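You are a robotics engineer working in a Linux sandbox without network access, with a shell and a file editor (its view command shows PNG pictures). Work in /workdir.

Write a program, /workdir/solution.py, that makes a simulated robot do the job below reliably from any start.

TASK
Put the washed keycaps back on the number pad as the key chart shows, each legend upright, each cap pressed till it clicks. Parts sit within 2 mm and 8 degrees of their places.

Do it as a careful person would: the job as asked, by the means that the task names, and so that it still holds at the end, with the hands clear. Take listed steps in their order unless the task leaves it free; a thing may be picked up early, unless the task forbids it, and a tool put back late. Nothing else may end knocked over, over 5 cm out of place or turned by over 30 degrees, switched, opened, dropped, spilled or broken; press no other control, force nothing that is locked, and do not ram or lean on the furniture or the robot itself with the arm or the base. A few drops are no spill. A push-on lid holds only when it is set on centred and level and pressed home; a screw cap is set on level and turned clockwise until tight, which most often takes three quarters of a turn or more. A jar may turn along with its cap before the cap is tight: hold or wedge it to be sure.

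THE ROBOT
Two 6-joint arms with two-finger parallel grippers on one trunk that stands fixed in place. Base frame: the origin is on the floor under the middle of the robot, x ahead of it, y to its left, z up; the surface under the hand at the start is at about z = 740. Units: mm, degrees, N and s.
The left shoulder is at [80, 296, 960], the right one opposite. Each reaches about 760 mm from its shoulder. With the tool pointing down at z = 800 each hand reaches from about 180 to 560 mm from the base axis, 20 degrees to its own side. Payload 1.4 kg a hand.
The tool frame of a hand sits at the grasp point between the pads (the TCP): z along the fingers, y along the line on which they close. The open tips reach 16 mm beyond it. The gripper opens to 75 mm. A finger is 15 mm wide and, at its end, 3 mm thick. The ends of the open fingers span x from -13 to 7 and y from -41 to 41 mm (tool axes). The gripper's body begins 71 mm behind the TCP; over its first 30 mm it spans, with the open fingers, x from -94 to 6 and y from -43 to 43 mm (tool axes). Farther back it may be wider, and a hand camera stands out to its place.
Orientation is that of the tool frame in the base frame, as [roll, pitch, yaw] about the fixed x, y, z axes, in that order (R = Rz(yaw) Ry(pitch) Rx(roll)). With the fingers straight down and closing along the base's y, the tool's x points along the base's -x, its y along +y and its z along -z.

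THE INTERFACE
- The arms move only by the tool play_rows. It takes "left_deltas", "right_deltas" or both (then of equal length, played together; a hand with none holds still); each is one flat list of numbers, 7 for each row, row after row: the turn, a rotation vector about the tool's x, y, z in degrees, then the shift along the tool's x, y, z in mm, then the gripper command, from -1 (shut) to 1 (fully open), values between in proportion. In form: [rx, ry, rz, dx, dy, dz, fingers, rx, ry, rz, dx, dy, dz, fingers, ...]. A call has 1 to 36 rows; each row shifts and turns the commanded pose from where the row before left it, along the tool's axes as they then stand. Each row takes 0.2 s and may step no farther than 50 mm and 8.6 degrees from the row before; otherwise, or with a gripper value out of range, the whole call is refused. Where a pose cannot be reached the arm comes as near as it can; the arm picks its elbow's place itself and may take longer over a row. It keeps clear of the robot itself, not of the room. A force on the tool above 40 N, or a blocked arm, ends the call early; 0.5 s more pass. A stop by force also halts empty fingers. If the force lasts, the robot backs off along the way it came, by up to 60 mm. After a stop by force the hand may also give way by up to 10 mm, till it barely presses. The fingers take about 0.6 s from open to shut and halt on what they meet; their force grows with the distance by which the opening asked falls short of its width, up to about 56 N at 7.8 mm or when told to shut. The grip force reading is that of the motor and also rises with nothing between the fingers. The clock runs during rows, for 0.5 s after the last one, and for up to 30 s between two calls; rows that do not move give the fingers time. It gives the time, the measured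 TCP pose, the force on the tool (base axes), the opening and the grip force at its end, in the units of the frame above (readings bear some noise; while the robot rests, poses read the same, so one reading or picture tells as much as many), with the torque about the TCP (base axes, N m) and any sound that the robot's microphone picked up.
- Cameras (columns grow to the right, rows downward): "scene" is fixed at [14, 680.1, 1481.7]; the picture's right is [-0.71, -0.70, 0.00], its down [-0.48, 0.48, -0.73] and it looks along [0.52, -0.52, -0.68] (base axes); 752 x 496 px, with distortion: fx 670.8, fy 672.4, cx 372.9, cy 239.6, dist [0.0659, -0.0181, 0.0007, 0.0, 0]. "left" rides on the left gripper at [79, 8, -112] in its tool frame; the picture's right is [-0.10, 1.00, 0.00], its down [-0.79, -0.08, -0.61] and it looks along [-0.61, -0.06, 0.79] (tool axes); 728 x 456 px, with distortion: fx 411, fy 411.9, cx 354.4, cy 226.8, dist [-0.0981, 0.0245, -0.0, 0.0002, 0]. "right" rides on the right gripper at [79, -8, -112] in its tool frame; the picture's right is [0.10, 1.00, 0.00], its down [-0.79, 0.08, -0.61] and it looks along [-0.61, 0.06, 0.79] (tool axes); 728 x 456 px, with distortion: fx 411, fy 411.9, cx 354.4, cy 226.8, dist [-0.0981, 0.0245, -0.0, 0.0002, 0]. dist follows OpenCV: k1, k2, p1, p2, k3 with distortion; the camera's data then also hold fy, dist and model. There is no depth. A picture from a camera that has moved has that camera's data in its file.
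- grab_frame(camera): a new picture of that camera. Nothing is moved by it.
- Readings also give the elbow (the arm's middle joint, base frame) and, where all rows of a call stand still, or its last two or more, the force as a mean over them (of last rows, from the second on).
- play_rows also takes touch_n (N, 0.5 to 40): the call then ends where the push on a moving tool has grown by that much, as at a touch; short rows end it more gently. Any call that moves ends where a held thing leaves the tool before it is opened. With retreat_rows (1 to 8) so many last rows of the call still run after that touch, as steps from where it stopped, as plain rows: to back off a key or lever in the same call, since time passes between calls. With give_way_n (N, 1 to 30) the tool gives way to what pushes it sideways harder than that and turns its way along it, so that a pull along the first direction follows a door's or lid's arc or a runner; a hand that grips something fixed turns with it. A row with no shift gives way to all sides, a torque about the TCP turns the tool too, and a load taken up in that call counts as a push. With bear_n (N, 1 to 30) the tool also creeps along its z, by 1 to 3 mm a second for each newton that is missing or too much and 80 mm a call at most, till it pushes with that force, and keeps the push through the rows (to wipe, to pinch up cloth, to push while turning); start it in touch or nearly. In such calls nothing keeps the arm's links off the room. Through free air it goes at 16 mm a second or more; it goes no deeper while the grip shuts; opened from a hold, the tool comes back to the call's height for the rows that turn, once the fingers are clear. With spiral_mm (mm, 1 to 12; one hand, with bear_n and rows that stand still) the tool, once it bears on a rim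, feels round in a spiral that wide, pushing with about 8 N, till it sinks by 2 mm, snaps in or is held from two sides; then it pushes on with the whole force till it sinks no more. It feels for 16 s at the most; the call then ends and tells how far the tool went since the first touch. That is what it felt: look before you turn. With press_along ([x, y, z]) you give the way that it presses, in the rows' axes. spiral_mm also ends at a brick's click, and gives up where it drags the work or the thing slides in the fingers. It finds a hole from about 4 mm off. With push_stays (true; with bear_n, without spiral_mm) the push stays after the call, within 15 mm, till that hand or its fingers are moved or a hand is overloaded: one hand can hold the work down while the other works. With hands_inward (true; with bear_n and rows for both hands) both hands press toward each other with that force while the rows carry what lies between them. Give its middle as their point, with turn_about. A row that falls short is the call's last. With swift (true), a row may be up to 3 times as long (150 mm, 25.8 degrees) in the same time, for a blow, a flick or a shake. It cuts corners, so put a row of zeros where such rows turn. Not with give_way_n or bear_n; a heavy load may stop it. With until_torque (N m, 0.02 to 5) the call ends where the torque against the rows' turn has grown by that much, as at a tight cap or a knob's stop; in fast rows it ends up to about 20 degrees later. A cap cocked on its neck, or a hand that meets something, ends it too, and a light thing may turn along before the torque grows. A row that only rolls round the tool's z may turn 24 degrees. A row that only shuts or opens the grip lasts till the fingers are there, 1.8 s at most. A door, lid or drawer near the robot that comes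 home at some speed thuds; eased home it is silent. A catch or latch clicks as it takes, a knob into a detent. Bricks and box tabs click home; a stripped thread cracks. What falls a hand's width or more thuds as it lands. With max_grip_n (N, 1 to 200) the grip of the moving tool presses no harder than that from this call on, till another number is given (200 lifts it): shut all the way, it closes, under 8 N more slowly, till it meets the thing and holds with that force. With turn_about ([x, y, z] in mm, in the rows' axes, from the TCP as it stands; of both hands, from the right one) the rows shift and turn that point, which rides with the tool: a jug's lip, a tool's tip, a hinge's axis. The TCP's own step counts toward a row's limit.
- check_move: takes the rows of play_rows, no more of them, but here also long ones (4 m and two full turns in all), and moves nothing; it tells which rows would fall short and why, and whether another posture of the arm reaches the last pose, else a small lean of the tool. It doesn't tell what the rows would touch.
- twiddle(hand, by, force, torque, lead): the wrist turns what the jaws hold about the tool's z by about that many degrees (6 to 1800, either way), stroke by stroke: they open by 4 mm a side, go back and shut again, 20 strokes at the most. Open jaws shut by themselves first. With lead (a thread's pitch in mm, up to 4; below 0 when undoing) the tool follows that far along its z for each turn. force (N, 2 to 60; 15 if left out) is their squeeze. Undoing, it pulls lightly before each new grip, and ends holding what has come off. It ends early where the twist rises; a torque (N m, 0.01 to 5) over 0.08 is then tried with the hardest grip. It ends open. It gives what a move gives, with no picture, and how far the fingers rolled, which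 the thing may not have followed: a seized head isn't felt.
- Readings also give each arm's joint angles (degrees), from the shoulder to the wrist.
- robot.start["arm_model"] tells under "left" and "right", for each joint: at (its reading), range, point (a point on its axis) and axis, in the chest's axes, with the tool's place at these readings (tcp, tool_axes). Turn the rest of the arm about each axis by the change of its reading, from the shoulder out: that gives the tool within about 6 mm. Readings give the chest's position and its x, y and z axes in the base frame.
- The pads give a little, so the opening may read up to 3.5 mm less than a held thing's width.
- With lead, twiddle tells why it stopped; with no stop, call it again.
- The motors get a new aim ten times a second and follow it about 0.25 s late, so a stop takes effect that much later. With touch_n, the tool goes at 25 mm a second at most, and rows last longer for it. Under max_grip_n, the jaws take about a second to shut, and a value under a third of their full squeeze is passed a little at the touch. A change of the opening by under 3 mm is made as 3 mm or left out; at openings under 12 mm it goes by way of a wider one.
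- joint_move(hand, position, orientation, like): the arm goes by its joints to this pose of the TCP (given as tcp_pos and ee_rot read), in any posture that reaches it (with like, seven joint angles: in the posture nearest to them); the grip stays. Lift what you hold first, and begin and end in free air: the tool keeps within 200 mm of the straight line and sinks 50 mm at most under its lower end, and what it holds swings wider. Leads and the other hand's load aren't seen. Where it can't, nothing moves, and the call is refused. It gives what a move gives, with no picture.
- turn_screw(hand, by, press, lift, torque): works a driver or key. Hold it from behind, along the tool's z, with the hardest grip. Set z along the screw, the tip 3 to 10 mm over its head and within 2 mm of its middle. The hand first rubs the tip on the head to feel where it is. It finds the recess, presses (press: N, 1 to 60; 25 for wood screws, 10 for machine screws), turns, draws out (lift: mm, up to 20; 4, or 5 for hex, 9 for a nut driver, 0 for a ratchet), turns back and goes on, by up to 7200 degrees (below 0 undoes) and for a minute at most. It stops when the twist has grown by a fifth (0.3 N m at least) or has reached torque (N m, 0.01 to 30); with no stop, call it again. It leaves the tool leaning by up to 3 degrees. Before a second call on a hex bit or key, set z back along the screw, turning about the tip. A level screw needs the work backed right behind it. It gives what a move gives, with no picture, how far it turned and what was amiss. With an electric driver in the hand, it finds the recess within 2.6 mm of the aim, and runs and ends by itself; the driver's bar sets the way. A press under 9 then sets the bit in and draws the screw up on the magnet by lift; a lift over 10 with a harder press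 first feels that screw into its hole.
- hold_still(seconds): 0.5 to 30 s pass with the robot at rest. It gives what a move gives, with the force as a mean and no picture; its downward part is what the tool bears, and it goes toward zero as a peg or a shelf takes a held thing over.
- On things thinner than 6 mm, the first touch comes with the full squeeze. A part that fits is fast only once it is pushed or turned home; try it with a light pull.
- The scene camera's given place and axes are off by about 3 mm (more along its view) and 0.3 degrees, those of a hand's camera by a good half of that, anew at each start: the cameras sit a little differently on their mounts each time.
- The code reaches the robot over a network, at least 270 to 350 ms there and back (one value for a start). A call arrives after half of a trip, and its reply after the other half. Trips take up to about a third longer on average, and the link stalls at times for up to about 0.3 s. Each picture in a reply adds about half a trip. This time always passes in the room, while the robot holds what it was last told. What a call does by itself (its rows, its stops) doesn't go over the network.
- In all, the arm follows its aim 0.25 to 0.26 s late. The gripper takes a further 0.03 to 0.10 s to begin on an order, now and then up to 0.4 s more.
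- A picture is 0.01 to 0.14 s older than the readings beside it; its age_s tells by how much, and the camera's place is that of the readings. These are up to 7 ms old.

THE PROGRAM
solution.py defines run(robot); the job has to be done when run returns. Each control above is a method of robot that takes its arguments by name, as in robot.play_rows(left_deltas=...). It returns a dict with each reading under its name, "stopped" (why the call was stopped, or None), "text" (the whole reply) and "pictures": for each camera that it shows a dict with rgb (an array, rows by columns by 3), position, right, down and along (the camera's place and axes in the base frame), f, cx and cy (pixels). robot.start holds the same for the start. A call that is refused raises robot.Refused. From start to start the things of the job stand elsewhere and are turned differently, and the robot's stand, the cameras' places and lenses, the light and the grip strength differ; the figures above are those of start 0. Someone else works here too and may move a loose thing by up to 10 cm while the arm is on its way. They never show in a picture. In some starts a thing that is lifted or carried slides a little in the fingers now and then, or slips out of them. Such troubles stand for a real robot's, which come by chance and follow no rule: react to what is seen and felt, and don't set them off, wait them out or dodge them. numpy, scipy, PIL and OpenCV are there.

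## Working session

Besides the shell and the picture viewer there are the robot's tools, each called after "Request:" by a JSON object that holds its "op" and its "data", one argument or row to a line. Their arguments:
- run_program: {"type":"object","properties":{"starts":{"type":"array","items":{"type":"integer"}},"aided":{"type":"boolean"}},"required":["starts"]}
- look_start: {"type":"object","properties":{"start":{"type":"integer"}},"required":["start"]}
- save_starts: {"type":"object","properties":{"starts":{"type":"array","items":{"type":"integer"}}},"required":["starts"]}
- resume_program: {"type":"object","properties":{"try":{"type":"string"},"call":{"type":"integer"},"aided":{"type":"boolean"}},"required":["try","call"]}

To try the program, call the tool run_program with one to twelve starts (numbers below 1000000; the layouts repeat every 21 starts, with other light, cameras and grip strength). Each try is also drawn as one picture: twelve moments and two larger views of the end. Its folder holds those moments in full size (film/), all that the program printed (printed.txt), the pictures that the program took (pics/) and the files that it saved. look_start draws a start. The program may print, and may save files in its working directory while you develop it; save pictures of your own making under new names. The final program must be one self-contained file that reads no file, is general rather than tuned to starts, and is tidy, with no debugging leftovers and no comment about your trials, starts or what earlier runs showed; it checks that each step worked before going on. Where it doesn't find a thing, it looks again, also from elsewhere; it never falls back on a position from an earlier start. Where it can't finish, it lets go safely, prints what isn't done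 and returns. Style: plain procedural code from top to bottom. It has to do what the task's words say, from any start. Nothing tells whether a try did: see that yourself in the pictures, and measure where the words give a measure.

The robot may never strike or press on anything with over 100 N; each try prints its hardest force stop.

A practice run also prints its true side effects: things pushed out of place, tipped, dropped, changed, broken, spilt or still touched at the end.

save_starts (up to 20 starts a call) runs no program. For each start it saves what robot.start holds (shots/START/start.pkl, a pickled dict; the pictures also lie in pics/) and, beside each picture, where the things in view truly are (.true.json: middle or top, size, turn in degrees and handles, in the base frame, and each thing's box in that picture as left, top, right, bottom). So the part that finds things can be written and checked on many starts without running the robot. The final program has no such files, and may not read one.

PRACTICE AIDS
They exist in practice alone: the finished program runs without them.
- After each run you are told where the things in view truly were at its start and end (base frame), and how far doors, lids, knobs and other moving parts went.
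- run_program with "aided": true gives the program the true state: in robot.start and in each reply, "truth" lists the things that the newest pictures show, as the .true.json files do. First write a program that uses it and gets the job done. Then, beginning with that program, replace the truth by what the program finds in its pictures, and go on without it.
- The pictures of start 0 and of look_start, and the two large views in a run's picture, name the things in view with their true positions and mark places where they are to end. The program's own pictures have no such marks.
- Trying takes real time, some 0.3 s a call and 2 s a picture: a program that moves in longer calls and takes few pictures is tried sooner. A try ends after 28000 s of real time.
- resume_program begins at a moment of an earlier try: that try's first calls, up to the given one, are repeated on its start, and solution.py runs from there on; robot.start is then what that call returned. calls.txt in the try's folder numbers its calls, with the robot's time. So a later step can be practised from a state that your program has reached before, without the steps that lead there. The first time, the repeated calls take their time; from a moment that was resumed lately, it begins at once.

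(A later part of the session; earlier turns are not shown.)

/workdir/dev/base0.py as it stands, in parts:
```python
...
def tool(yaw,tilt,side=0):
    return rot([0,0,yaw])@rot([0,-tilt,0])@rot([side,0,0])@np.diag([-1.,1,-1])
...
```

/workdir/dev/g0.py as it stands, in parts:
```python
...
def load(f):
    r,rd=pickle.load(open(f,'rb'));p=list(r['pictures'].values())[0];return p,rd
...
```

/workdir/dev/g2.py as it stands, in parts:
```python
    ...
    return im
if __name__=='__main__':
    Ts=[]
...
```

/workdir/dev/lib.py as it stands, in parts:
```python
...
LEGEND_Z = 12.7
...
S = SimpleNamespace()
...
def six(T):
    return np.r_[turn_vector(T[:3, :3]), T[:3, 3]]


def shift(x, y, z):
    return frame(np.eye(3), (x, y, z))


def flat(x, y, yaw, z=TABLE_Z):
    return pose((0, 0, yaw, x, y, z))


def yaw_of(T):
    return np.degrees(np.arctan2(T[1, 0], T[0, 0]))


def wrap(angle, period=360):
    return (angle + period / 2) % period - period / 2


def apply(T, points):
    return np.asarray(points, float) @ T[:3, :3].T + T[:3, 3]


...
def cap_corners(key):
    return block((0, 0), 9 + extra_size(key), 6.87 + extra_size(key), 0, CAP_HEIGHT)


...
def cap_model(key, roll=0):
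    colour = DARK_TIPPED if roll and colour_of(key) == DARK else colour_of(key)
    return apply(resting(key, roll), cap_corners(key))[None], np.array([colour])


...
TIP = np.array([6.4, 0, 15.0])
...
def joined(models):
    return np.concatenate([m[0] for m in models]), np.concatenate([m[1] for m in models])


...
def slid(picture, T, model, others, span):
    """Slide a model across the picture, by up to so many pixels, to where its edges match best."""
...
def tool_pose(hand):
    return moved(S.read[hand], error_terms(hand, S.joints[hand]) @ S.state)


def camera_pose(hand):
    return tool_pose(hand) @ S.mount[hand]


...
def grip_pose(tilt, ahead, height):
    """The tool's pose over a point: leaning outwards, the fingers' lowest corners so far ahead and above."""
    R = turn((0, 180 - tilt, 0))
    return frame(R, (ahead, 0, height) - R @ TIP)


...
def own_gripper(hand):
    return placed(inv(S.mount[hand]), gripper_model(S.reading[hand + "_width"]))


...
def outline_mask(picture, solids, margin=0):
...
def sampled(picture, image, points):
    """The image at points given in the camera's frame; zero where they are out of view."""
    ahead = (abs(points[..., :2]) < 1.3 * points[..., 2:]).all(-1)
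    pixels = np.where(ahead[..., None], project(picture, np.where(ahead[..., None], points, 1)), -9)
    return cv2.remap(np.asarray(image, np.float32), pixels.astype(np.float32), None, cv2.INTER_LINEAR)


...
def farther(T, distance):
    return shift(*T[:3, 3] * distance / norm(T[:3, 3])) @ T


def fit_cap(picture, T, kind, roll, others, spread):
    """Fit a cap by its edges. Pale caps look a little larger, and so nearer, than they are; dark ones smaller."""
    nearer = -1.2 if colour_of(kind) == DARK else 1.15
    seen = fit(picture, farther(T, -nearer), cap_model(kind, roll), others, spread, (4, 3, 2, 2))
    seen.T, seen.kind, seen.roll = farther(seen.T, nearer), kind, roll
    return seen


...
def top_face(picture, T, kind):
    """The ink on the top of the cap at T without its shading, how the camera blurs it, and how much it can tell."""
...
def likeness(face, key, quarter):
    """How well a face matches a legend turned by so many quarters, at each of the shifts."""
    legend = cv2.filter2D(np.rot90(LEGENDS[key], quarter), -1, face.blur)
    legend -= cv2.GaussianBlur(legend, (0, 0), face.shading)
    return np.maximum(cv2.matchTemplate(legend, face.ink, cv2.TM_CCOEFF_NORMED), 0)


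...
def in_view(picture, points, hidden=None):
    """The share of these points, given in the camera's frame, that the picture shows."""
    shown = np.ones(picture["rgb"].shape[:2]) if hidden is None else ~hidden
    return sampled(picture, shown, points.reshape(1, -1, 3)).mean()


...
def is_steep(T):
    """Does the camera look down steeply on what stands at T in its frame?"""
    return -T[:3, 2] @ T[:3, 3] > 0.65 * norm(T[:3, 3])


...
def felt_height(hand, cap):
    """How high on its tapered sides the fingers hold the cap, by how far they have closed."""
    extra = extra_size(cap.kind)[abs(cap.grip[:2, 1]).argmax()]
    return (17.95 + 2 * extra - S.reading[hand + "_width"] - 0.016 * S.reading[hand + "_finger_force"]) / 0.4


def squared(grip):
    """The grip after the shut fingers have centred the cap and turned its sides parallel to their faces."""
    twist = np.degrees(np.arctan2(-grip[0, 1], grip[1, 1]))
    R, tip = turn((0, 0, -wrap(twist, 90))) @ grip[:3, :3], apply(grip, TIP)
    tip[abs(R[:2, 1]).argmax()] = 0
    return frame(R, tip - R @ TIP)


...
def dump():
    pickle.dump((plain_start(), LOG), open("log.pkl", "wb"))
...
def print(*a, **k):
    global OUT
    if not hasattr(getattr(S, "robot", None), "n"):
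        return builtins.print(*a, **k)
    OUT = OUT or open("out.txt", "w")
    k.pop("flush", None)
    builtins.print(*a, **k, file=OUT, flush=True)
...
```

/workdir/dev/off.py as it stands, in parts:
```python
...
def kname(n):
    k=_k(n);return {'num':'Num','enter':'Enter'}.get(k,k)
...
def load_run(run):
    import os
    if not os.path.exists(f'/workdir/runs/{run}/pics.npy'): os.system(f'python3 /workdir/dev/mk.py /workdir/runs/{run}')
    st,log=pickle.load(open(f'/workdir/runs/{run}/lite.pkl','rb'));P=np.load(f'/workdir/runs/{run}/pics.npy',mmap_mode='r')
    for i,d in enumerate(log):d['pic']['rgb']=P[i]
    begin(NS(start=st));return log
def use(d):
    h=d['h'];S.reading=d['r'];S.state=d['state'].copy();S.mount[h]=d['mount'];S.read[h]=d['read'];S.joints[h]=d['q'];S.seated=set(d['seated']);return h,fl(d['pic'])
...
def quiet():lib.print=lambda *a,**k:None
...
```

```bash
cd /workdir; cat dev/mk.py; cat > dev/z1.py <<'E'
import sys,glob,os; sys.path.insert(0,'dev')
from off import *
from multiprocessing import Pool
quiet()
def face_hi(p,T,n=120,step=0.125):
    s=(n/2-0.5-np.arange(n))*step
    pts=apply(T,np.dstack([*np.meshgrid(s,s,indexing='ij'),np.full((n,n),LEGEND_Z)]))
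    return sampled(p,p['rgb'].mean(2),pts)
def one(run):
    log=load_run(run);out=[]
    for d in log:
        tr={kname(t['name']):t for t in d['truth'] or [] if 'keycap' in t['name']}
        todo=[k for k in ('0','/') if k in tr and tr[k]['tilt']==0 and abs(tr[k]['centre'][2]-746)<1]
        if not todo: continue
        h,p=use(d)
        cam=camera_pose(h)
        for k in todo:
            t=tr[k];T=inv(cam)@flat(*t['centre'][:2],t['yaw']+90)
            if norm(T[:3,3])>190 or not is_steep(T): continue
            front=[own_gripper(h)]
            if in_view(p,apply(T,cap_corners(k)),outline_mask(p,joined(front)[0]))<0.7: continue
            seen=fit_cap(p,slid(p,T,cap_model(k),front,25),k,0,front,(1.5,1.5,6,4,4,4))
            if seen.share<0.7: continue
            face=top_face(p,seen.T,k);m=likeness(face,k,0)
            if m.max()<0.7: continue
            i,j=np.unravel_index(m.argmax(),m.shape)
            if min(i,j)<1 or max(i,j)>23: continue
            sub=lambda a,b,c:0.5*(a-c)/(a-2*b+c)
            sh=np.array([i-12+sub(*m[i-1:i+2,j]),j-12+sub(*m[i,j-1:j+2])])/4
            view=inv(seen.T)[:3,3]
            out.append(dict(run=run,call=d['call'],k=k,sh=sh,view=view,m=m.max(),face=face_hi(p,seen.T@shift(*sh,0)),face0=face_hi(p,seen.T,160)))
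    return out
if __name__=='__main__':
    runs=[os.path.basename(r) for r in sorted(glob.glob('runs/050_*')+glob.glob('runs/045_*'))]
    with Pool(4) as P: res=sum(P.map(one,runs),[])
    pickle.dump(res,open('dev/z1.pkl','wb'));print(len(res))
E
nproc; df -h /workdir | tail -1; time python dev/z1.py
```

```text
# split the logs into light per-run files: lite.pkl (no pictures) and pics.npy (memory-mappable)
import sys,pickle,numpy as np,os
for run in sys.argv[1:]:
    if os.path.exists(run+'/pics.npy'): continue
    st,log=pickle.load(open(run+'/log.pkl','rb'))
    np.save(run+'/pics.npy',np.array([d['pic'].pop('rgb') for d in log]))
    pickle.dump((st,log),open(run+'/lite.pkl','wb')); os.remove(run+'/log.pkl')
2
/dev/vda        252G   31G   51G  38% /
88
real	1m21.841s
user	2m27.034s
sys	0m12.186s
```

```bash
cd /workdir; cat > dev/z2.py <<'E'
import pickle,numpy as np,cv2
res=pickle.load(open('dev/z1.pkl','rb'))
ims=[]
for k in ('0','/'):
    R=[r for r in res if r['k']==k]
    sh=np.array([r['sh'] for r in R]);v=np.array([r['view'] for r in R]);v=v/np.linalg.norm(v,axis=1)[:,None]
    A=np.c_[np.ones(len(R)),v[:,:2]]
    c,*_=np.linalg.lstsq(A,sh,rcond=None);e=sh-A@c
    print(k,len(R),'offset',c[0].round(3),'+-',(e.std(0)*np.sqrt(np.linalg.inv(A.T@A)[0,0])).round(3),'view terms',c[1:].round(2).tolist(),'resid',e.std(0).round(3))
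    F=np.array([(r['face']-r['face'][20:100,20:100].mean())/r['face'][20:100,20:100].std() for r in R]);M=F.mean(0);D=M-M[::-1,::-1]
    n=lambda a,s:np.clip(128+a*s,0,255).astype('u1')
    ims.append(np.hstack([cv2.resize(x,None,fx=3,fy=3,interpolation=cv2.INTER_CUBIC) for x in (n(M,45),n(D,200),n(F[::2].mean(0)-F[1::2].mean(0),200))]))
cv2.imwrite('dev/v.png',np.vstack(ims))
E
python dev/z2.py
```

```text
0 59 offset [0.047 0.155] +- [0.011 0.02 ] view terms [[0.04, 0.01], [0.03, 0.04]] resid [0.082 0.152]
/ 29 offset [-0.002  0.101] +- [0.034 0.028] view terms [[0.06, -0.13], [0.09, 0.02]] resid [0.133 0.108]
```

View /workdir/dev/v.png

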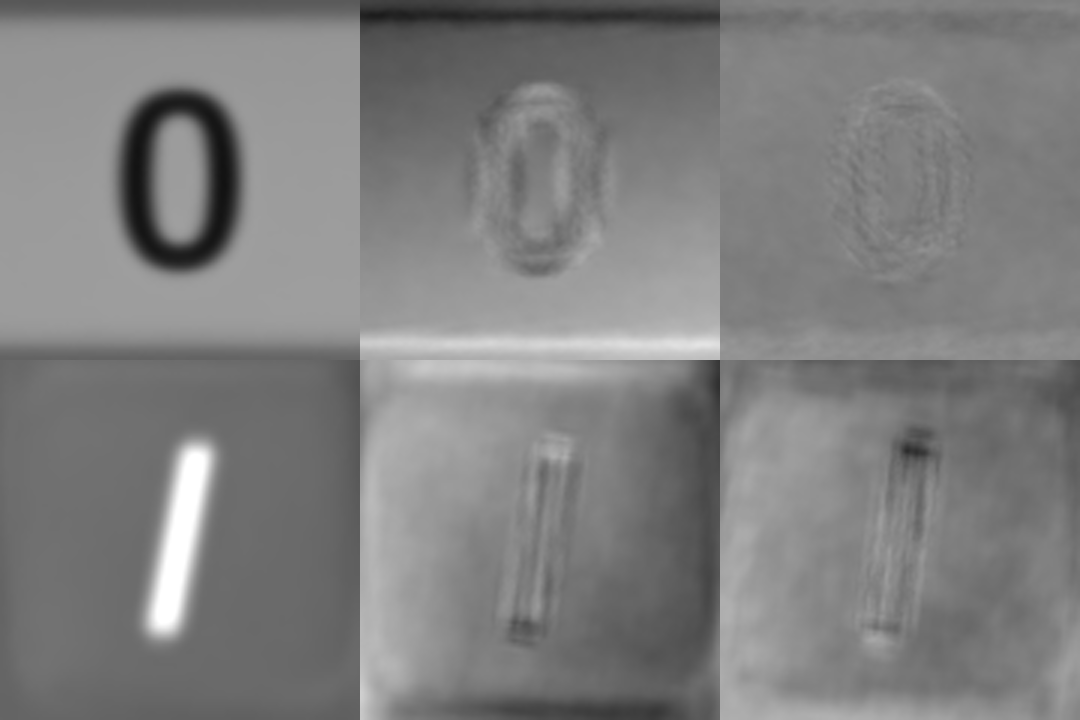

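```bash
cd /workdir; cat > dev/z3.py <<'E'
import sys,glob,os; sys.path.insert(0,'dev')
from off import *
from multiprocessing import Pool
quiet()
def subshift(face,k,q):
    m=likeness(face,k,q);i,j=np.unravel_index(m.argmax(),m.shape)
    if min(i,j)<1 or max(i,j)>23: return None,0
    sub=lambda a,b,c:0.5*(a-c)/(a-2*b+c)
    return np.array([i-12+sub(*m[i-1:i+2,j]),j-12+sub(*m[i,j-1:j+2])])/4,m.max()
def one(run):
    log=load_run(run);out=[]
    for d in log:
        h=d['h'];r=d['r']
        if not(r[h+'_finger_force']>12 and 9<r[h+'_width']<40): continue
        h,p=use(d);tool=tool_pose(h);tip=apply(tool,TIP)
        if tip[2]>756: continue
        tr=[t for t in d['truth'] or [] if 'keycap' in t['name'] and norm(np.array(t['centre'][:2])-tip[:2])<14 and t['tilt']<15]
        if not tr: continue
        t=tr[0];k=kname(t['name'])
        rel=wrap(yaw_of(tool)-180-(t['yaw']+90));turned=int(round(rel/90))*90%360
        tilt=np.degrees(np.arccos(-tool[2,2]))
        cap=NS(kind=k,roll=0,grip=flat(0,0,turned,0)@grip_pose(tilt,0,9),mark=None)
        fh=felt_height(h,cap);cap.grip=flat(0,0,turned,0)@grip_pose(tilt,0 if fh>7 else -3,fh)
        T=inv(cap.grip@S.mount[h]);others=[own_gripper(h)]
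        seen=fit_cap(p,slid(p,T,cap_model(k),others,15),k,0,others,(2.5,2.5,2.5,1.2,1.2,1.2))
        slope=-seen.T[:3,2]@seen.T[:3,3]/norm(seen.T[:3,3])
        raw=inv(S.mount[h]@seen.T)
        excess=fh-apply(raw,TIP)[2]
        grip=squared(inv(S.mount[h]@farther(seen.T,excess*slope/(slope**2+0.18))))
        T=inv(grip@S.mount[h])
        sh,m=subshift(top_face(p,T,k),k,0);sh2,m2=subshift(top_face(p,seen.T,k),k,0)
        if sh is None or sh2 is None or m<0.65 or seen.share<0.55: continue
        L=apply(inv(grip),np.r_[sh,LEGEND_Z])
        out.append(dict(run=run,call=d['call'],h=h,k=k,turned=turned,tilt=tilt,sh=sh,sh2=sh2,m=m,L=L,fh=fh,roll=grip[2,1],mount=six(S.mount[h]),w=r[h+'_width'],cal=0))
    return out
if __name__=='__main__':
    runs=[os.path.basename(r) for r in sorted(glob.glob('runs/050_*')+glob.glob('runs/045_*'))]
    with Pool(2) as P: res=sum(P.map(one,runs),[])
    pickle.dump(res,open('dev/z3.pkl','wb'));print(len(res))
E
time python dev/z3.py; cat > dev/z4.py <<'E'
import pickle,numpy as np
np.set_printoptions(precision=2,suppress=True,linewidth=200)
R=[r for r in pickle.load(open('dev/z3.pkl','rb'))]
for name,val in (('by fingers',lambda r:r['sh']),('by edges',lambda r:r['sh2'])):
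    keys=sorted({r['k'] for r in R});runs=sorted({(r['run'],r['h']) for r in R})
    A=np.zeros((len(R),2*len(keys)+len(runs)));b=np.zeros(len(R))
    for i,r in enumerate(R):
        a=np.radians(r['turned']);u=np.array([-np.sin(a),np.cos(a)]).round()
        A[i,2*keys.index(r['k']):2*keys.index(r['k'])+2]=u;A[i,2*len(keys)+runs.index((r['run'],r['h']))]=1;b[i]=val(r)@u
    w=np.ones(len(R))
    for _ in range(5):
        x=np.linalg.solve(A.T@(A*w[:,None])+1e-3*np.eye(A.shape[1]),A.T@(w*b));e=b-A@x;w=1/(1+(e/0.15)**2)
    print(name,'resid',np.percentile(abs(e),[50,68,90,97]),'run offsets',x[2*len(keys):].mean().round(2),x[2*len(keys):].std().round(2))
    print({k:x[2*i:2*i+2].round(2).tolist() for i,k in enumerate(keys)})
    for k in ('0','/'):
        for t in (0,180):
            print(k,t,np.array(sorted(b[i]-x[2*len(keys)+runs.index((r['run'],r['h']))] for i,r in enumerate(R) if r['k']==k and r['turned']==t)))
E
python dev/z4.py
```

```text
599
by fingers resid [0.06 0.09 0.22 0.42] run offsets -0.0 0.07
{'*': [-0.03, -0.15], '+': [-0.07, 0.03], '-': [-0.17, 0.15], '.': [0.0, 0.1], '/': [0.41, 0.04], '0': [0.08, 0.12], '1': [-0.15, 0.14], '2': [-0.16, -0.04], '3': [0.13, 0.15], '4': [0.02, 0.1], '5': [-0.19, 0.17], '6': [-0.01, 0.09], '7': [-0.18, 0.19], '8': [-0.2, 0.12], '9': [-0.19, 0.03], 'Enter': [0.04, 0.06], 'Num': [-0.2, 0.05]}
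0 0 [0.01 0.06 0.06 0.07 0.09 0.1  0.1  0.11 0.11 0.12 0.13 0.14 0.15 0.16 0.17 0.19 0.26]
0 180 [-0.22 -0.21 -0.14 -0.11 -0.11 -0.08 -0.07 -0.05]
/ 0 [-0.25 -0.11 -0.01  0.    0.15  0.17  0.21]
/ 180 [-0.22 -0.18 -0.12 -0.1  -0.1  -0.08 -0.08 -0.06 -0.06 -0.06 -0.05 -0.04 -0.02 -0.01 -0.    0.01  0.01  0.02  0.04  0.04  0.17]
by edges resid [0.08 0.13 0.25 0.43] run offsets 0.08 0.18
{'*': [-0.03, -0.07], '+': [-0.14, 0.04], '-': [-0.02, 0.18], '.': [0.0, 0.05], '/': [0.2, 0.08], '0': [-0.06, 0.14], '1': [-0.24, 0.08], '2': [-0.11, -0.07], '3': [0.03, 0.07], '4': [-0.08, 0.06], '5': [-0.24, 0.12], '6': [-0.05, 0.01], '7': [-0.1, 0.12], '8': [-0.31, 0.08], '9': [-0.14, -0.01], 'Enter': [-0.06, -0.03], 'Num': [-0.25, 0.11]}
0 0 [-0.12 -0.1  -0.1  -0.02  0.09  0.12  0.14  0.15  0.16  0.17  0.18  0.22  0.23  0.23  0.28  0.28  0.45]
0 180 [-0.38 -0.37 -0.12 -0.11 -0.09 -0.05 -0.03  0.09]
/ 0 [-0.05  0.04  0.07  0.14  0.16  0.22  0.29]
/ 180 [-0.53 -0.26 -0.23 -0.2  -0.16 -0.15 -0.15 -0.14 -0.11 -0.09 -0.02 -0.01 -0.01 -0.01  0.01  0.02  0.03  0.03  0.05  0.06  0.09]
real	0m27.555s
user	0m50.779s
sys	0m1.684s
```

```bash
cd /workdir; cat > dev/z5.py <<'E'
import pickle,numpy as np
np.set_printoptions(precision=2,suppress=True,linewidth=220)
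M=pickle.load(open('dev/z1.pkl','rb'));H=pickle.load(open('dev/z3.pkl','rb'))
for k in '0/':
    ok=np.zeros(3);n=0
    for run in sorted({r['run'] for r in H}):
        m=[(round(r['sh'][1],2),int(np.degrees(np.arctan2(*r['view'][1::-1])))) for r in M if r['run']==run and r['k']==k]
        h=[(r['turned'],r['sh'].round(2).tolist(),r['sh2'].round(2).tolist()) for r in H if r['run']==run and r['k']==k]
        print(k,run[-7:],[(float(a),b) for a,b in m],h)
E
python dev/z5.py
```

```text
0 _start0 [(0.21, 171), (0.22, 172), (0.23, 176)] [(0, [-0.08, 0.22], [-0.07, 0.16])]
0 start10 [(0.16, 159), (0.24, 127), (0.22, 102), (0.42, 90), (-0.05, -176)] [(0, [-0.04, 0.05], [-0.07, 0.14])]
0 start11 [(-0.01, -71), (-0.01, -71), (0.08, -163), (0.09, -176)] [(0, [0.05, 0.04], [0.02, 0.1])]
0 start12 [(0.12, 112), (-0.05, -174)] [(0, [0.04, 0.06], [0.05, 0.03])]
0 start14 [(0.07, -79), (0.17, -80), (0.1, -79), (0.1, -80), (0.37, -89), (0.44, -90), (0.04, -90), (0.24, -96), (0.35, 4), (0.03, -8), (-0.05, -86), (0.01, -5)] [(180, [0.02, 0.02], [0.06, 0.12])]
0 start15 [] [(0, [-0.03, 0.12], [-0.2, 0.2])]
0 start16 [(0.08, -173)] [(0, [0.1, 0.09], [0.04, 0.09])]
0 start17 [] [(0, [0.01, 0.18], [-0.05, 0.13])]
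0 _start4 [(0.35, 4)] [(180, [0.02, 0.07], [0.17, 0.18])]
0 _start5 [] [(270, [-0.05, 0.58], [-0.06, 0.58]), (0, [-0.02, 0.14], [-0.06, 0.11])]
0 _start6 [(0.13, 53), (0.46, 87), (0.22, 170)] [(270, [0.5, 0.43], [0.08, 0.54]), (0, [0.03, 0.12], [0.02, 0.1])]
0 _start9 [(0.19, -130), (0.19, -130), (0.1, -176)] [(0, [-0.06, 0.1], [0.01, 0.13])]
0 start22 [] [(180, [0.25, 0.19], [0.41, 0.1])]
0 start23 [(0.09, -172)] [(0, [0.03, 0.13], [0.0, 0.09])]
0 start24 [(0.26, 4)] [(180, [0.11, 0.18], [0.19, 0.14])]
0 start25 [(0.24, 4)] [(180, [0.06, 0.14], [0.07, 0.15])]
0 start26 [] [(270, [0.03, 0.5], [-0.14, 0.23]), (0, [-0.02, 0.08], [-0.02, 0.06])]
0 start27 [(0.12, 38), (0.08, 38), (0.53, 87), (0.25, 174)] [(270, [0.25, 0.23], [0.19, 0.21]), (0, [-0.0, 0.25], [-0.01, 0.21])]
0 start28 [(0.19, -29), (0.31, 83), (0.15, -19), (-0.0, -4)] [(180, [0.12, 0.19], [0.21, 0.16])]
0 start29 [(0.25, 176)] [(180, [0.09, -0.07], [0.12, -0.07]), (0, [-0.13, 0.23], [-0.15, 0.17])]
0 start34 [(0.21, 5)] [(180, [0.0, 0.08], [0.1, 0.17])]
0 start36 [] [(0, [-0.18, 0.24], [-0.32, 0.26])]
0 start39 [(0.1, -125), (0.1, -122), (0.12, -122), (-0.01, -174)] [(0, [-0.11, 0.14], [-0.06, 0.14])]
0 start40 [(-0.3, 92), (-0.26, 92), (0.39, 142), (0.3, 143), (0.18, 77), (0.1, 77), (0.13, 77), (0.13, 77)] [(0, [-0.13, 0.02], [-0.09, 0.09])]
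/ _start0 [(0.3, 5)] [(180, [0.09, -0.0], [-0.09, -0.34])]
/ start10 [(0.03, -3), (0.01, -4)] [(180, [-0.08, -0.04], [0.33, -0.19]), (180, [0.06, 0.01], [-0.05, -0.29])]
/ start11 [(0.26, 175)] [(0, [0.46, -0.2], [0.28, 0.28]), (0, [-0.04, 0.21], [0.1, 0.53])]
/ start12 [(-0.03, -5)] [(180, [-0.17, 0.2], [0.31, -0.17]), (180, [-0.35, 0.16], [-0.18, -0.04])]
/ start14 [] [(180, [-0.43, 0.2], [-0.18, -0.02])]
/ start15 [(0.23, -36), (0.22, -37), (-0.07, -4)] [(180, [0.06, -0.01], [-0.17, -0.04])]
/ start16 [(-0.16, -7)] [(180, [0.3, 0.02], [0.39, -0.26])]
/ start17 [(0.23, -94), (0.2, -97), (-0.03, -5)] [(90, [0.17, 0.15], [-0.08, 0.16]), (180, [0.31, 0.04], [0.04, -0.06])]
/ _start4 [] [(180, [0.2, 0.01], [0.42, -0.23])]
/ _start5 [(-0.01, -3)] [(180, [0.08, 0.04], [-0.11, -0.29])]
/ _start6 [(0.02, -95), (-0.02, -94), (-0.04, -5)] [(90, [0.37, 0.24], [0.01, 0.23]), (180, [0.13, 0.04], [-0.17, -0.24])]
/ _start9 [(-0.09, -4)] [(180, [0.21, -0.21], [-0.05, -0.28])]
/ start22 [(0.16, 177)] [(0, [-0.09, -0.05], [-0.18, 0.44])]
/ start23 [] [(180, [-0.08, 0.23], [-0.2, 0.21])]
/ start24 [(0.21, 175)] [(0, [-0.18, 0.21], [-0.1, 0.2])]
/ start25 [(0.03, -4)] [(180, [0.09, 0.04], [0.02, -0.05])]
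/ start26 [(0.01, -4)] [(180, [0.29, 0.03], [0.09, -0.05])]
/ start27 [(0.02, -97), (-0.04, -96)] [(90, [0.44, 0.01], [0.41, -0.08]), (180, [0.1, 0.01], [0.24, 0.03])]
/ start28 [(-0.0, -3)] [(180, [-0.06, 0.01], [-0.13, -0.24])]
/ start29 [(-0.18, -4)] [(180, [0.09, 0.02], [-0.13, -0.3])]
/ start34 [(0.18, 177)] [(0, [0.13, -0.02], [-0.14, 0.45])]
/ start36 [(0.06, -59)] [(180, [0.19, 0.01], [-0.19, -0.31])]
/ start39 [(0.22, 175)] [(0, [1.1, 0.05], [1.05, 0.5]), (0, [-0.18, 0.22], [-0.37, 0.41])]
/ start40 [(0.01, -2)] [(180, [0.0, -0.01], [0.28, -0.21])]
```

```bash
cd /workdir; python - <<'E'
s=open('dev/z3.py').read()
old=s[s.index('def subshift'):s.index('def one')]
new='''def subshift(face,k,q):
    m=cv2.resize(likeness(face,k,q),None,fx=15,fy=15,interpolation=cv2.INTER_LANCZOS4);i,j=np.unravel_index(m.argmax(),m.shape)
    if min(i,j)<15 or max(i,j)>360: return None,0
    return (np.array([i,j])-187)/60,m.max()
'''
open('dev/z3.py','w').write(s.replace(old,new))
s=open('dev/z1.py').read()
s=s.replace("sh=np.array([i-12+sub(*m[i-1:i+2,j]),j-12+sub(*m[i,j-1:j+2])])/4","mm=cv2.resize(m,None,fx=15,fy=15,interpolation=cv2.INTER_LANCZOS4);sh=(np.array(np.unravel_index(mm.argmax(),mm.shape))-187)/60")
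open('dev/z1.py','w').write(s)
E
python dev/z3.py; python dev/z4.py; python dev/z5.py | grep '^/'
```

```text
599
by fingers resid [0.05 0.09 0.22 0.42] run offsets -0.0 0.07
{'*': [-0.03, -0.14], '+': [-0.07, 0.03], '-': [-0.18, 0.15], '.': [0.0, 0.11], '/': [0.44, 0.04], '0': [0.08, 0.12], '1': [-0.15, 0.15], '2': [-0.16, -0.04], '3': [0.13, 0.15], '4': [0.01, 0.11], '5': [-0.19, 0.16], '6': [-0.02, 0.09], '7': [-0.18, 0.21], '8': [-0.2, 0.12], '9': [-0.2, 0.03], 'Enter': [0.04, 0.06], 'Num': [-0.2, 0.06]}
0 0 [0.   0.06 0.07 0.07 0.09 0.1  0.1  0.11 0.11 0.12 0.13 0.14 0.15 0.17 0.17 0.19 0.27]
0 180 [-0.23 -0.21 -0.13 -0.11 -0.11 -0.07 -0.07 -0.05]
/ 0 [-0.2  -0.09 -0.01  0.    0.14  0.15  0.17]
/ 180 [-0.18 -0.18 -0.11 -0.09 -0.08 -0.07 -0.06 -0.05 -0.05 -0.04 -0.04 -0.03 -0.03 -0.01 -0.    0.01  0.01  0.03  0.04  0.06  0.15]
by edges resid [0.08 0.12 0.25 0.41] run offsets 0.08 0.18
{'*': [-0.04, -0.06], '+': [-0.14, 0.04], '-': [-0.02, 0.19], '.': [0.0, 0.05], '/': [0.24, 0.06], '0': [-0.06, 0.14], '1': [-0.24, 0.08], '2': [-0.11, -0.07], '3': [0.03, 0.07], '4': [-0.07, 0.07], '5': [-0.23, 0.12], '6': [-0.04, 0.01], '7': [-0.09, 0.12], '8': [-0.3, 0.08], '9': [-0.15, -0.01], 'Enter': [-0.06, -0.04], 'Num': [-0.25, 0.11]}
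0 0 [-0.12 -0.11 -0.1  -0.01  0.08  0.13  0.14  0.16  0.16  0.17  0.19  0.22  0.23  0.23  0.28  0.29  0.44]
0 180 [-0.38 -0.36 -0.13 -0.1  -0.09 -0.06 -0.02  0.09]
/ 0 [-0.04  0.04  0.07  0.08  0.17  0.18  0.27]
/ 180 [-0.49 -0.26 -0.21 -0.17 -0.13 -0.11 -0.1  -0.1  -0.09 -0.09 -0.05 -0.03 -0.02 -0.    0.04  0.05  0.05  0.05  0.07  0.08  0.08]
/ _start0 [(0.3, 5)] [(180, [0.12, -0.02], [0.17, -0.37])]
/ start10 [(0.03, -3), (0.01, -4)] [(180, [0.0, -0.03], [0.18, -0.18]), (180, [0.05, 0.0], [0.02, -0.28])]
/ start11 [(0.26, 175)] [(0, [0.22, -0.15], [0.2, 0.28]), (0, [0.07, 0.2], [0.07, 0.52])]
/ start12 [(-0.03, -5)] [(180, [0.05, 0.15], [0.07, -0.15]), (180, [-0.08, 0.13], [-0.02, -0.07])]
/ start14 [] [(180, [-0.2, 0.15], [-0.1, -0.03])]
/ start15 [(0.23, -36), (0.22, -37), (-0.07, -4)] [(180, [0.13, -0.03], [0.02, -0.08])]
/ start16 [(-0.16, -7)] [(180, [0.25, 0.02], [0.4, -0.25])]
/ start17 [(0.23, -94), (0.2, -97), (-0.03, -5)] [(90, [0.28, 0.15], [0.0, 0.17]), (180, [0.23, 0.03], [0.27, -0.1])]
/ _start4 [] [(180, [0.15, 0.02], [0.3, -0.2])]
/ _start5 [(-0.01, -3)] [(180, [0.0, 0.03], [-0.07, -0.27])]
/ _start6 [(0.02, -95), (-0.02, -94), (-0.04, -5)] [(90, [0.42, 0.22], [0.03, 0.22]), (180, [-0.05, 0.08], [-0.18, -0.25])]
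/ _start9 [(-0.09, -4)] [(180, [0.02, -0.17], [0.02, -0.28])]
/ start22 [(0.16, 177)] [(0, [0.02, -0.05], [0.02, 0.4])]
/ start23 [] [(180, [-0.03, 0.23], [0.02, 0.17])]
/ start24 [(0.21, 175)] [(0, [0.0, 0.17], [0.02, 0.2])]
/ start25 [(0.03, -4)] [(180, [0.02, 0.03], [0.18, -0.07])]
/ start26 [(0.01, -4)] [(180, [0.25, 0.02], [0.35, -0.12])]
/ start27 [(0.02, -97), (-0.04, -96)] [(90, [0.43, 0.02], [0.48, -0.07]), (180, [0.1, 0.0], [0.17, 0.03])]
/ start28 [(-0.0, -3)] [(180, [-0.1, 0.02], [-0.08, -0.27])]
/ start29 [(-0.18, -4)] [(180, [0.08, 0.0], [0.07, -0.35])]
/ start34 [(0.18, 177)] [(0, [0.13, 0.0], [0.1, 0.38])]
/ start36 [(0.06, -59)] [(180, [0.1, 0.03], [0.03, -0.35])]
/ start39 [(0.22, 175)] [(0, [0.93, 0.05], [1.12, 0.48]), (0, [-0.03, 0.18], [-0.13, 0.38])]
/ start40 [(0.01, -2)] [(180, [0.03, -0.02], [0.17, -0.2])]
```

```bash
cd /workdir; python - <<'E'
s=open('dev/z3.py').read()
s=s.replace("roll=grip[2,1],","roll=grip[2,1],wroll=tool[2,1],")
open('dev/z3.py','w').write(s)
E
python dev/z3.py; cat > dev/z6.py <<'E'
import pickle,numpy as np
np.set_printoptions(precision=2,suppress=True,linewidth=200)
R0=[r for r in pickle.load(open('dev/z3.pkl','rb')) if r['turned'] in (0,180) and r['fh']>7.3]
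for name,sel in (('dark',lambda k:k in ('-','*','/','Num','+')),('light',lambda k:k not in ('-','*','/','Num','+'))):
  R=[r for r in R0 if sel(r['k'])]
  for extra in ([],['roll'],['wroll'],['roll','wroll']):
    keys=sorted({r['k'] for r in R})
    A=np.zeros((len(R),len(keys)+2+len(extra)));b=np.array([r['L'][1] for r in R])
    for i,r in enumerate(R):
        A[i,keys.index(r['k'])]=1 if r['turned']==0 else -1;A[i,len(keys)+(r['h']=='right')]=1
        for j,e in enumerate(extra):A[i,len(keys)+2+j]=r[e]
    w=np.ones(len(R))
    for _ in range(5):
        x=np.linalg.solve(A.T@(A*w[:,None])+1e-6*np.eye(A.shape[1]),A.T@(w*b));e=b-A@x;w=1/(1+(e/0.15)**2)
    print(name,extra,len(R),'resid',np.percentile(abs(e),[50,68,90,97]),dict(zip(keys,x.round(2).tolist())),x[len(keys):])
    for k in '/0':
        if k in keys: print('   ',k,np.sort([(b[i]-A[i,len(keys):]@x[len(keys):])*A[i,keys.index(k)] for i,r in enumerate(R) if r['k']==k]))
E
python dev/z6.py
```

```text
599
dark [] 129 resid [0.08 0.11 0.19 0.27] {'*': -0.17, '+': 0.01, '-': 0.15, '/': 0.04, 'Num': 0.05} [0.02 0.09]
    / [-0.41 -0.1  -0.1  -0.09 -0.08 -0.06 -0.03 -0.   -0.    0.01  0.02  0.02  0.02  0.03  0.04  0.05  0.05  0.07  0.08  0.08  0.1   0.15  0.16  0.21  0.22  0.26  0.3 ]
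dark ['roll'] 129 resid [0.05 0.07 0.14 0.18] {'*': -0.15, '+': -0.0, '-': 0.14, '/': 0.06, 'Num': 0.06} [0.02 0.08 7.38]
    / [-0.19 -0.05 -0.04 -0.04 -0.03 -0.01 -0.01 -0.    0.01  0.02  0.02  0.03  0.05  0.07  0.08  0.08  0.08  0.1   0.1   0.11  0.11  0.12  0.15  0.16  0.18  0.19  0.24]
dark ['wroll'] 129 resid [0.07 0.09 0.18 0.25] {'*': -0.16, '+': 0.01, '-': 0.15, '/': 0.06, 'Num': 0.06} [0.03 0.07 3.3 ]
    / [-0.43 -0.06 -0.05 -0.02 -0.02 -0.01 -0.01 -0.01  0.01  0.02  0.02  0.02  0.05  0.05  0.06  0.08  0.08  0.09  0.11  0.12  0.13  0.15  0.17  0.18  0.2   0.3   0.31]
dark ['roll', 'wroll'] 129 resid [0.04 0.07 0.13 0.19] {'*': -0.14, '+': 0.0, '-': 0.15, '/': 0.07, 'Num': 0.07} [0.02 0.07 6.99 1.35]
    / [-0.16 -0.07 -0.05 -0.03 -0.02 -0.02 -0.01  0.01  0.02  0.03  0.03  0.03  0.07  0.08  0.09  0.09  0.09  0.1   0.11  0.12  0.12  0.13  0.14  0.17  0.17  0.18  0.26]
light [] 289 resid [0.1  0.13 0.21 0.29] {'.': 0.33, '0': 0.14, '1': 0.17, '2': -0.06, '3': 0.15, '4': 0.11, '5': 0.18, '6': 0.07, '7': 0.21, '8': 0.14, '9': 0.06, 'Enter': 0.09} [-0.05  0.03]
    0 [-0.04 -0.02  0.01  0.02  0.05  0.07  0.08  0.08  0.11  0.11  0.13  0.13  0.14  0.14  0.19  0.2   0.21  0.21  0.24  0.25  0.26  0.27  0.3   0.34]
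light ['roll'] 289 resid [0.05 0.07 0.13 0.17] {'.': 0.04, '0': 0.12, '1': 0.09, '2': -0.06, '3': 0.14, '4': 0.1, '5': 0.12, '6': 0.06, '7': 0.18, '8': 0.09, '9': 0.01, 'Enter': 0.03} [ 0.07 -0.04  6.37]
    0 [0.04 0.04 0.05 0.07 0.08 0.09 0.09 0.09 0.09 0.1  0.1  0.1  0.11 0.13 0.14 0.14 0.14 0.15 0.16 0.17 0.18 0.19 0.19 0.24]
light ['wroll'] 289 resid [0.06 0.09 0.17 0.27] {'.': 0.1, '0': 0.12, '1': 0.13, '2': -0.1, '3': 0.12, '4': 0.11, '5': 0.13, '6': 0.07, '7': 0.18, '8': 0.07, '9': -0.01, 'Enter': 0.04} [0.01 0.03 5.48]
    0 [0.01 0.04 0.05 0.05 0.07 0.08 0.09 0.09 0.1  0.11 0.11 0.12 0.14 0.15 0.15 0.15 0.16 0.16 0.16 0.17 0.18 0.19 0.2  0.2 ]
light ['roll', 'wroll'] 289 resid [0.05 0.07 0.12 0.18] {'.': 0.02, '0': 0.12, '1': 0.09, '2': -0.07, '3': 0.14, '4': 0.1, '5': 0.11, '6': 0.06, '7': 0.18, '8': 0.09, '9': 0.0, 'Enter': 0.03} [ 0.06 -0.03  5.47  1.48]
    0 [0.03 0.04 0.04 0.07 0.08 0.09 0.09 0.09 0.09 0.1  0.11 0.11 0.11 0.12 0.14 0.14 0.14 0.14 0.15 0.16 0.17 0.18 0.19 0.22]
```

```bash
cd /workdir; for d in runs/0[2-5]*; do if [ -f $d/out.txt ] && ! grep -q MISHAP $d/out.txt; then n=$(grep -c SEATED $d/out.txt); grep -B3 "DROPPED" $d/out.txt | grep -E "DROPPED|#[0-9]" | tail -4 | cut -c1-260 | sed "s|^|${d#runs/} ($n) |"; fi; done | tail -60; for b in 03 04 05; do cat runs/$b*/out.txt | grep -c "GRIP h"; done
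```

```text
021_start2 (8)    #286 t 617 l  1 rows p [512.6, 267.4, 771.0] aim-q [-0.09  0.17  0.23 -0.35 -0.37 -0.19] F [0.2, 1.3, 0.4] w 0.0 13.0 
021_start2 (8)    #287 t 620 l  7 rows p [509.0, 267.8, 795.5] aim-q [-0.03 -1.6  -0.98  0.9  -0.25 -0.14] F [-0.5, -0.1, -4.1] w 0.0 13.1 
021_start2 (8)    DROPPED 8 [([511.0, 266.0, 746.0], 28.0, 0, [740.0, 752.0])]
023_start1 (22)    #586 t 1278 r  4 rows p [505.2, 102.7, 797.0] aim-q [0. 0. 0. 0. 0. 0.] F [-1.5, -1.0, -0.7] w 0.0 46.1 ['stopped in row 4 (right hand): the held thing left the tool; the commanded pose is now the measured one']
023_start1 (22)    DROPPED 2 [([507.0, 107.0, 771.0], -91.0, 0, [765.0, 778.0])]
023_start2 (7)    DROPPED * [([577.0, 36.0, 764.0], -85.0, 102, [754.0, 774.0])]
023_start2 (7)    #288 t 665 l  5 rows p [551.6, 36.9, 785.8] aim-q [-0.02  4.42  3.04 -3.99 -1.16  0.25] F [0.0, -1.1, 16.0] w 12.8 22.2 
023_start2 (7)    #289 t 667 l  5 rows p [560.4, 38.2, 779.9] aim-q [0. 0. 0. 0. 0. 0.] F [-2.8, 0.6, 1.6] w 2.9 28.3 ['stopped in row 4 (left hand): the held thing left the tool; the commanded pose is now the measured one']
023_start2 (7)    DROPPED 9 [([551.0, 40.0, 768.0], -91.0, 60, [757.0, 779.0])]
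023_start4 (16)    #761 t 1730 l 11 rows p [547.3, 51.9, 781.3] aim-q [0. 0. 0. 0. 0. 0.] F [-0.7, 0.6, -0.5] w 0.6 0.1 ['stopped in row 8 (left hand): the held thing left the tool; the commanded pose is now the measured one']
023_start4 (16)    DROPPED 9 [([542.0, 40.0, 770.0], -91.0, 0, [764.0, 776.0])]
023_start4 (16)    #948 t 2096 l 10 rows p [549.8, 88.6, 800.1] aim-q [0. 0. 0. 0. 0. 0.] F [-3.5, 1.7, -0.7] w 0.3 0.1 ['stopped in row 6 (left hand): the held thing left the tool; the commanded pose is now the measured one']
023_start4 (16)    DROPPED 7 [([306.0, 198.0, 748.0], -157.0, 102, [738.0, 758.0])]
023_start5 (13)    #897 t 1935 l  8 rows p [600.5, 328.5, 775.1] aim-q [0. 0. 0. 0. 0. 0.] F [0.8, 1.0, -0.5] w 0.0 33.2 ['stopped in row 6 (left hand): the held thing left the tool; the commanded pose is now the measured one']
023_start5 (13)    DROPPED 6 [([604.0, 329.0, 746.0], -136.0, 0, [740.0, 752.0])]
023_start6 (16)    DROPPED * [([578.0, 135.0, 765.0], -76.0, 105, [754.0, 777.0])]
023_start6 (16)    #709 t 1631 l  3 rows p [521.0, 176.8, 794.9] aim-q [-0.09  0.18 -0.   -0.09 -0.07 -0.06] F [-1.2, -0.1, 0.7] w 13.2 23.8 
023_start6 (16)    #710 t 1633 l  8 rows p [519.2, 177.4, 799.9] aim-q [0. 0. 0. 0. 0. 0.] F [1.4, -0.3, -1.2] w 0.0 41.4 ['stopped in row 5 (left hand): the held thing left the tool; the commanded pose is now the measured one']
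023_start6 (16)    DROPPED 4 [([525.0, 175.0, 775.0], -94.0, 30, [764.0, 787.0])]
023_start8 (6)    #150 t 335 l  5 rows p [562.9, 158.2, 783.5] aim-q [ 0.03  5.61  2.73 -6.54 -0.07  0.11] F [-2.5, 1.0, 21.2] w 13.8 24.0 
023_start8 (6)    #151 t 337 l  5 rows p [564.9, 158.7, 780.4] aim-q [ 0.03  7.44  2.88 -7.82 -0.22  0.14] F [-8.1, 2.3, 25.1] w 14.2 26.6 
023_start8 (6)    #152 t 339 l  5 rows p [602.1, 158.1, 756.2] aim-q [0. 0. 0. 0. 0. 0.] F [-1.7, -0.2, 1.9] w 0.0 31.0 ['stopped in row 3 (left hand): the held thing left the tool; the commanded pose is now the measured one']
023_start8 (6)    DROPPED / [([575.0, 159.0, 765.0], 91.0, 92, [756.0, 774.0])]
028_start0 (14)    DROPPED - [([387.0, 164.0, 748.0], 121.0, 102, [738.0, 758.0])]
028_start0 (14)    #270 t 620 l  8 rows p [537.4, 419.5, 794.5] aim-q [-0.03 -0.27  0.16  0.4  -0.    0.01] F [3.1, 1.7, -0.8] w 14.1 21.3 
028_start0 (14)    #271 t 624 l 16 rows p [540.4, 165.6, 819.8] aim-q [0. 0. 0. 0. 0. 0.] F [-0.1, -0.3, -0.5] w 0.0 28.0 ['stopped in row 12 (left hand): the held thing left the tool; the commanded pose is now the measured one']
028_start0 (14)    DROPPED 8 [([584.0, 240.0, 748.0], -110.0, 102, [738.0, 758.0])]
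028_start10 (11)    DROPPED * [([569.0, 128.0, 746.0], -16.0, 180, [740.0, 752.0])]
028_start10 (11)    #230 t 554 l  8 rows p [371.3, 16.1, 786.2] aim-q [ 0.07 -0.1   0.01 -0.09  0.1   0.12] F [-0.3, -1.6, -1.0] w 13.9 21.9 ['stops so far: 1']
028_start10 (11)    #231 t 557 l 16 rows p [478.2, 22.1, 810.7] aim-q [0. 0. 0. 0. 0. 0.] F [0.6, 0.4, 0.2] w 0.0 19.5 ['stops so far: 1', 'stopped in row 8 (left hand): the held thing left the tool; the commanded pose is now the measured one']
028_start10 (11)    DROPPED / [([449.0, 6.0, 748.0], 88.0, 102, [738.0, 758.0])]
028_start11 (25)    DROPPED 8 [([480.0, -52.0, 746.0], -16.0, 180, [740.0, 752.0])]
028_start11 (25)    #540 t 1227 l  8 rows p [445.6, 148.0, 792.6] aim-q [ 0.03 -0.21  0.06 -0.46 -0.09 -0.04] F [0.9, 0.8, -1.4] w 13.8 21.9 
028_start11 (25)    #541 t 1231 l 18 rows p [497.8, 68.3, 822.1] aim-q [0. 0. 0. 0. 0. 0.] F [-0.1, 0.3, 0.1] w 0.0 34.2 ['stopped in row 16 (left hand): the held thing left the tool; the commanded pose is now the measured one']
028_start11 (25)    DROPPED 1 [([485.0, 83.0, 764.0], 2.0, 102, [754.0, 774.0])]
028_start4 (18)    DROPPED / [([453.0, 15.0, 748.0], 16.0, 102, [738.0, 758.0])]
028_start4 (18)    #707 t 1355 l  8 rows p [330.0, -68.3, 789.2] aim-q [ 0.02 -0.61  0.09 -0.57 -0.01  0.02] F [-1.2, 0.9, -1.6] w 13.8 25.0 
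028_start4 (18)    #708 t 1364 l 37 rows p [540.6, 33.6, 808.8] aim-q [0. 0. 0. 0. 0. 0.] F [1.1, -0.9, 2.4] w 0.0 38.8 ['stopped in row 36 (left hand): the held thing left the tool; the commanded pose is now the measured one']
028_start4 (18)    DROPPED + [([550.0, 16.0, 765.0], -168.0, 144, [755.0, 775.0])]
028_start7 (14)    DROPPED Num [([447.0, 269.0, 746.0], 128.0, 180, [740.0, 752.0])]
028_start7 (14)    #576 t 1257 l  8 rows p [362.0, 79.2, 791.0] aim-q [-0.07  0.65  0.09  0.13  0.04  0.09] F [2.0, -0.8, 0.4] w 14.0 21.6 
028_start7 (14)    #577 t 1261 l 22 rows p [445.8, 118.1, 810.3] aim-q [0. 0. 0. 0. 0. 0.] F [-0.2, -0.2, 0.2] w 0.0 30.1 ['stopped in row 12 (left hand): the held thing left the tool; the commanded pose is now the measured one']
028_start7 (14)    DROPPED 3 [([499.0, -5.0, 746.0], -54.0, 180, [740.0, 752.0])]
033_start17 (16)    #410 t 955 l  8 rows p [422.6, 40.3, 780.6] aim-q [0. 0. 0. 0. 0. 0.] F [0.6, 0.5, 0.0] w 0.0 28.4 ['stopped in row 8 (left hand): the held thing left the tool; the commanded pose is now the measured one']
033_start17 (16)    DROPPED 5 [([417.0, 31.0, 746.0], -177.0, 0, [740.0, 752.0])]
045_start10 (17)    #277 t 635 r 20 rows p [423.1, -13.4, 796.6] aim-q [0. 0. 0. 0. 0. 0.] F [0.0, 1.4, 1.2] w 0.0 0.0 ['stopped in row 15 (right hand): the held thing left the tool; the commanded pose is now the measured one']
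045_start10 (17)    DROPPED 7 [([450.0, 3.0, 746.0], -104.0, 0, [740.0, 752.0])]
045_start10 (17)    #287 t 665 l  4 rows p [537.4, 57.5, 797.2] aim-q [-0.06  0.16  0.29 -0.12 -0.2  -0.04] F [-8.5, 3.7, -1.2] w 0.0 43.7 
045_start10 (17)    DROPPED None []
050_start26 (17)    #152 t 347 l  8 rows p [477.2, 144.0, 789.5] aim-q [ 0.14 -0.46 -0.03  0.08 -0.05  0.06] F [2.6, -2.6, -1.0] w 14.1 8.2 
050_start26 (17)    #153 t 350 l 13 rows p [553.0, 80.1, 826.3] aim-q [0. 0. 0. 0. 0. 0.] F [0.2, -0.3, -0.4] w 0.0 44.6 ['stopped in row 8 (left hand): the held thing left the tool; the commanded pose is now the measured one']
050_start26 (17)    DROPPED Num [([511.0, 138.0, 746.0], 92.0, 180, [740.0, 752.0])]
829
485
338
```

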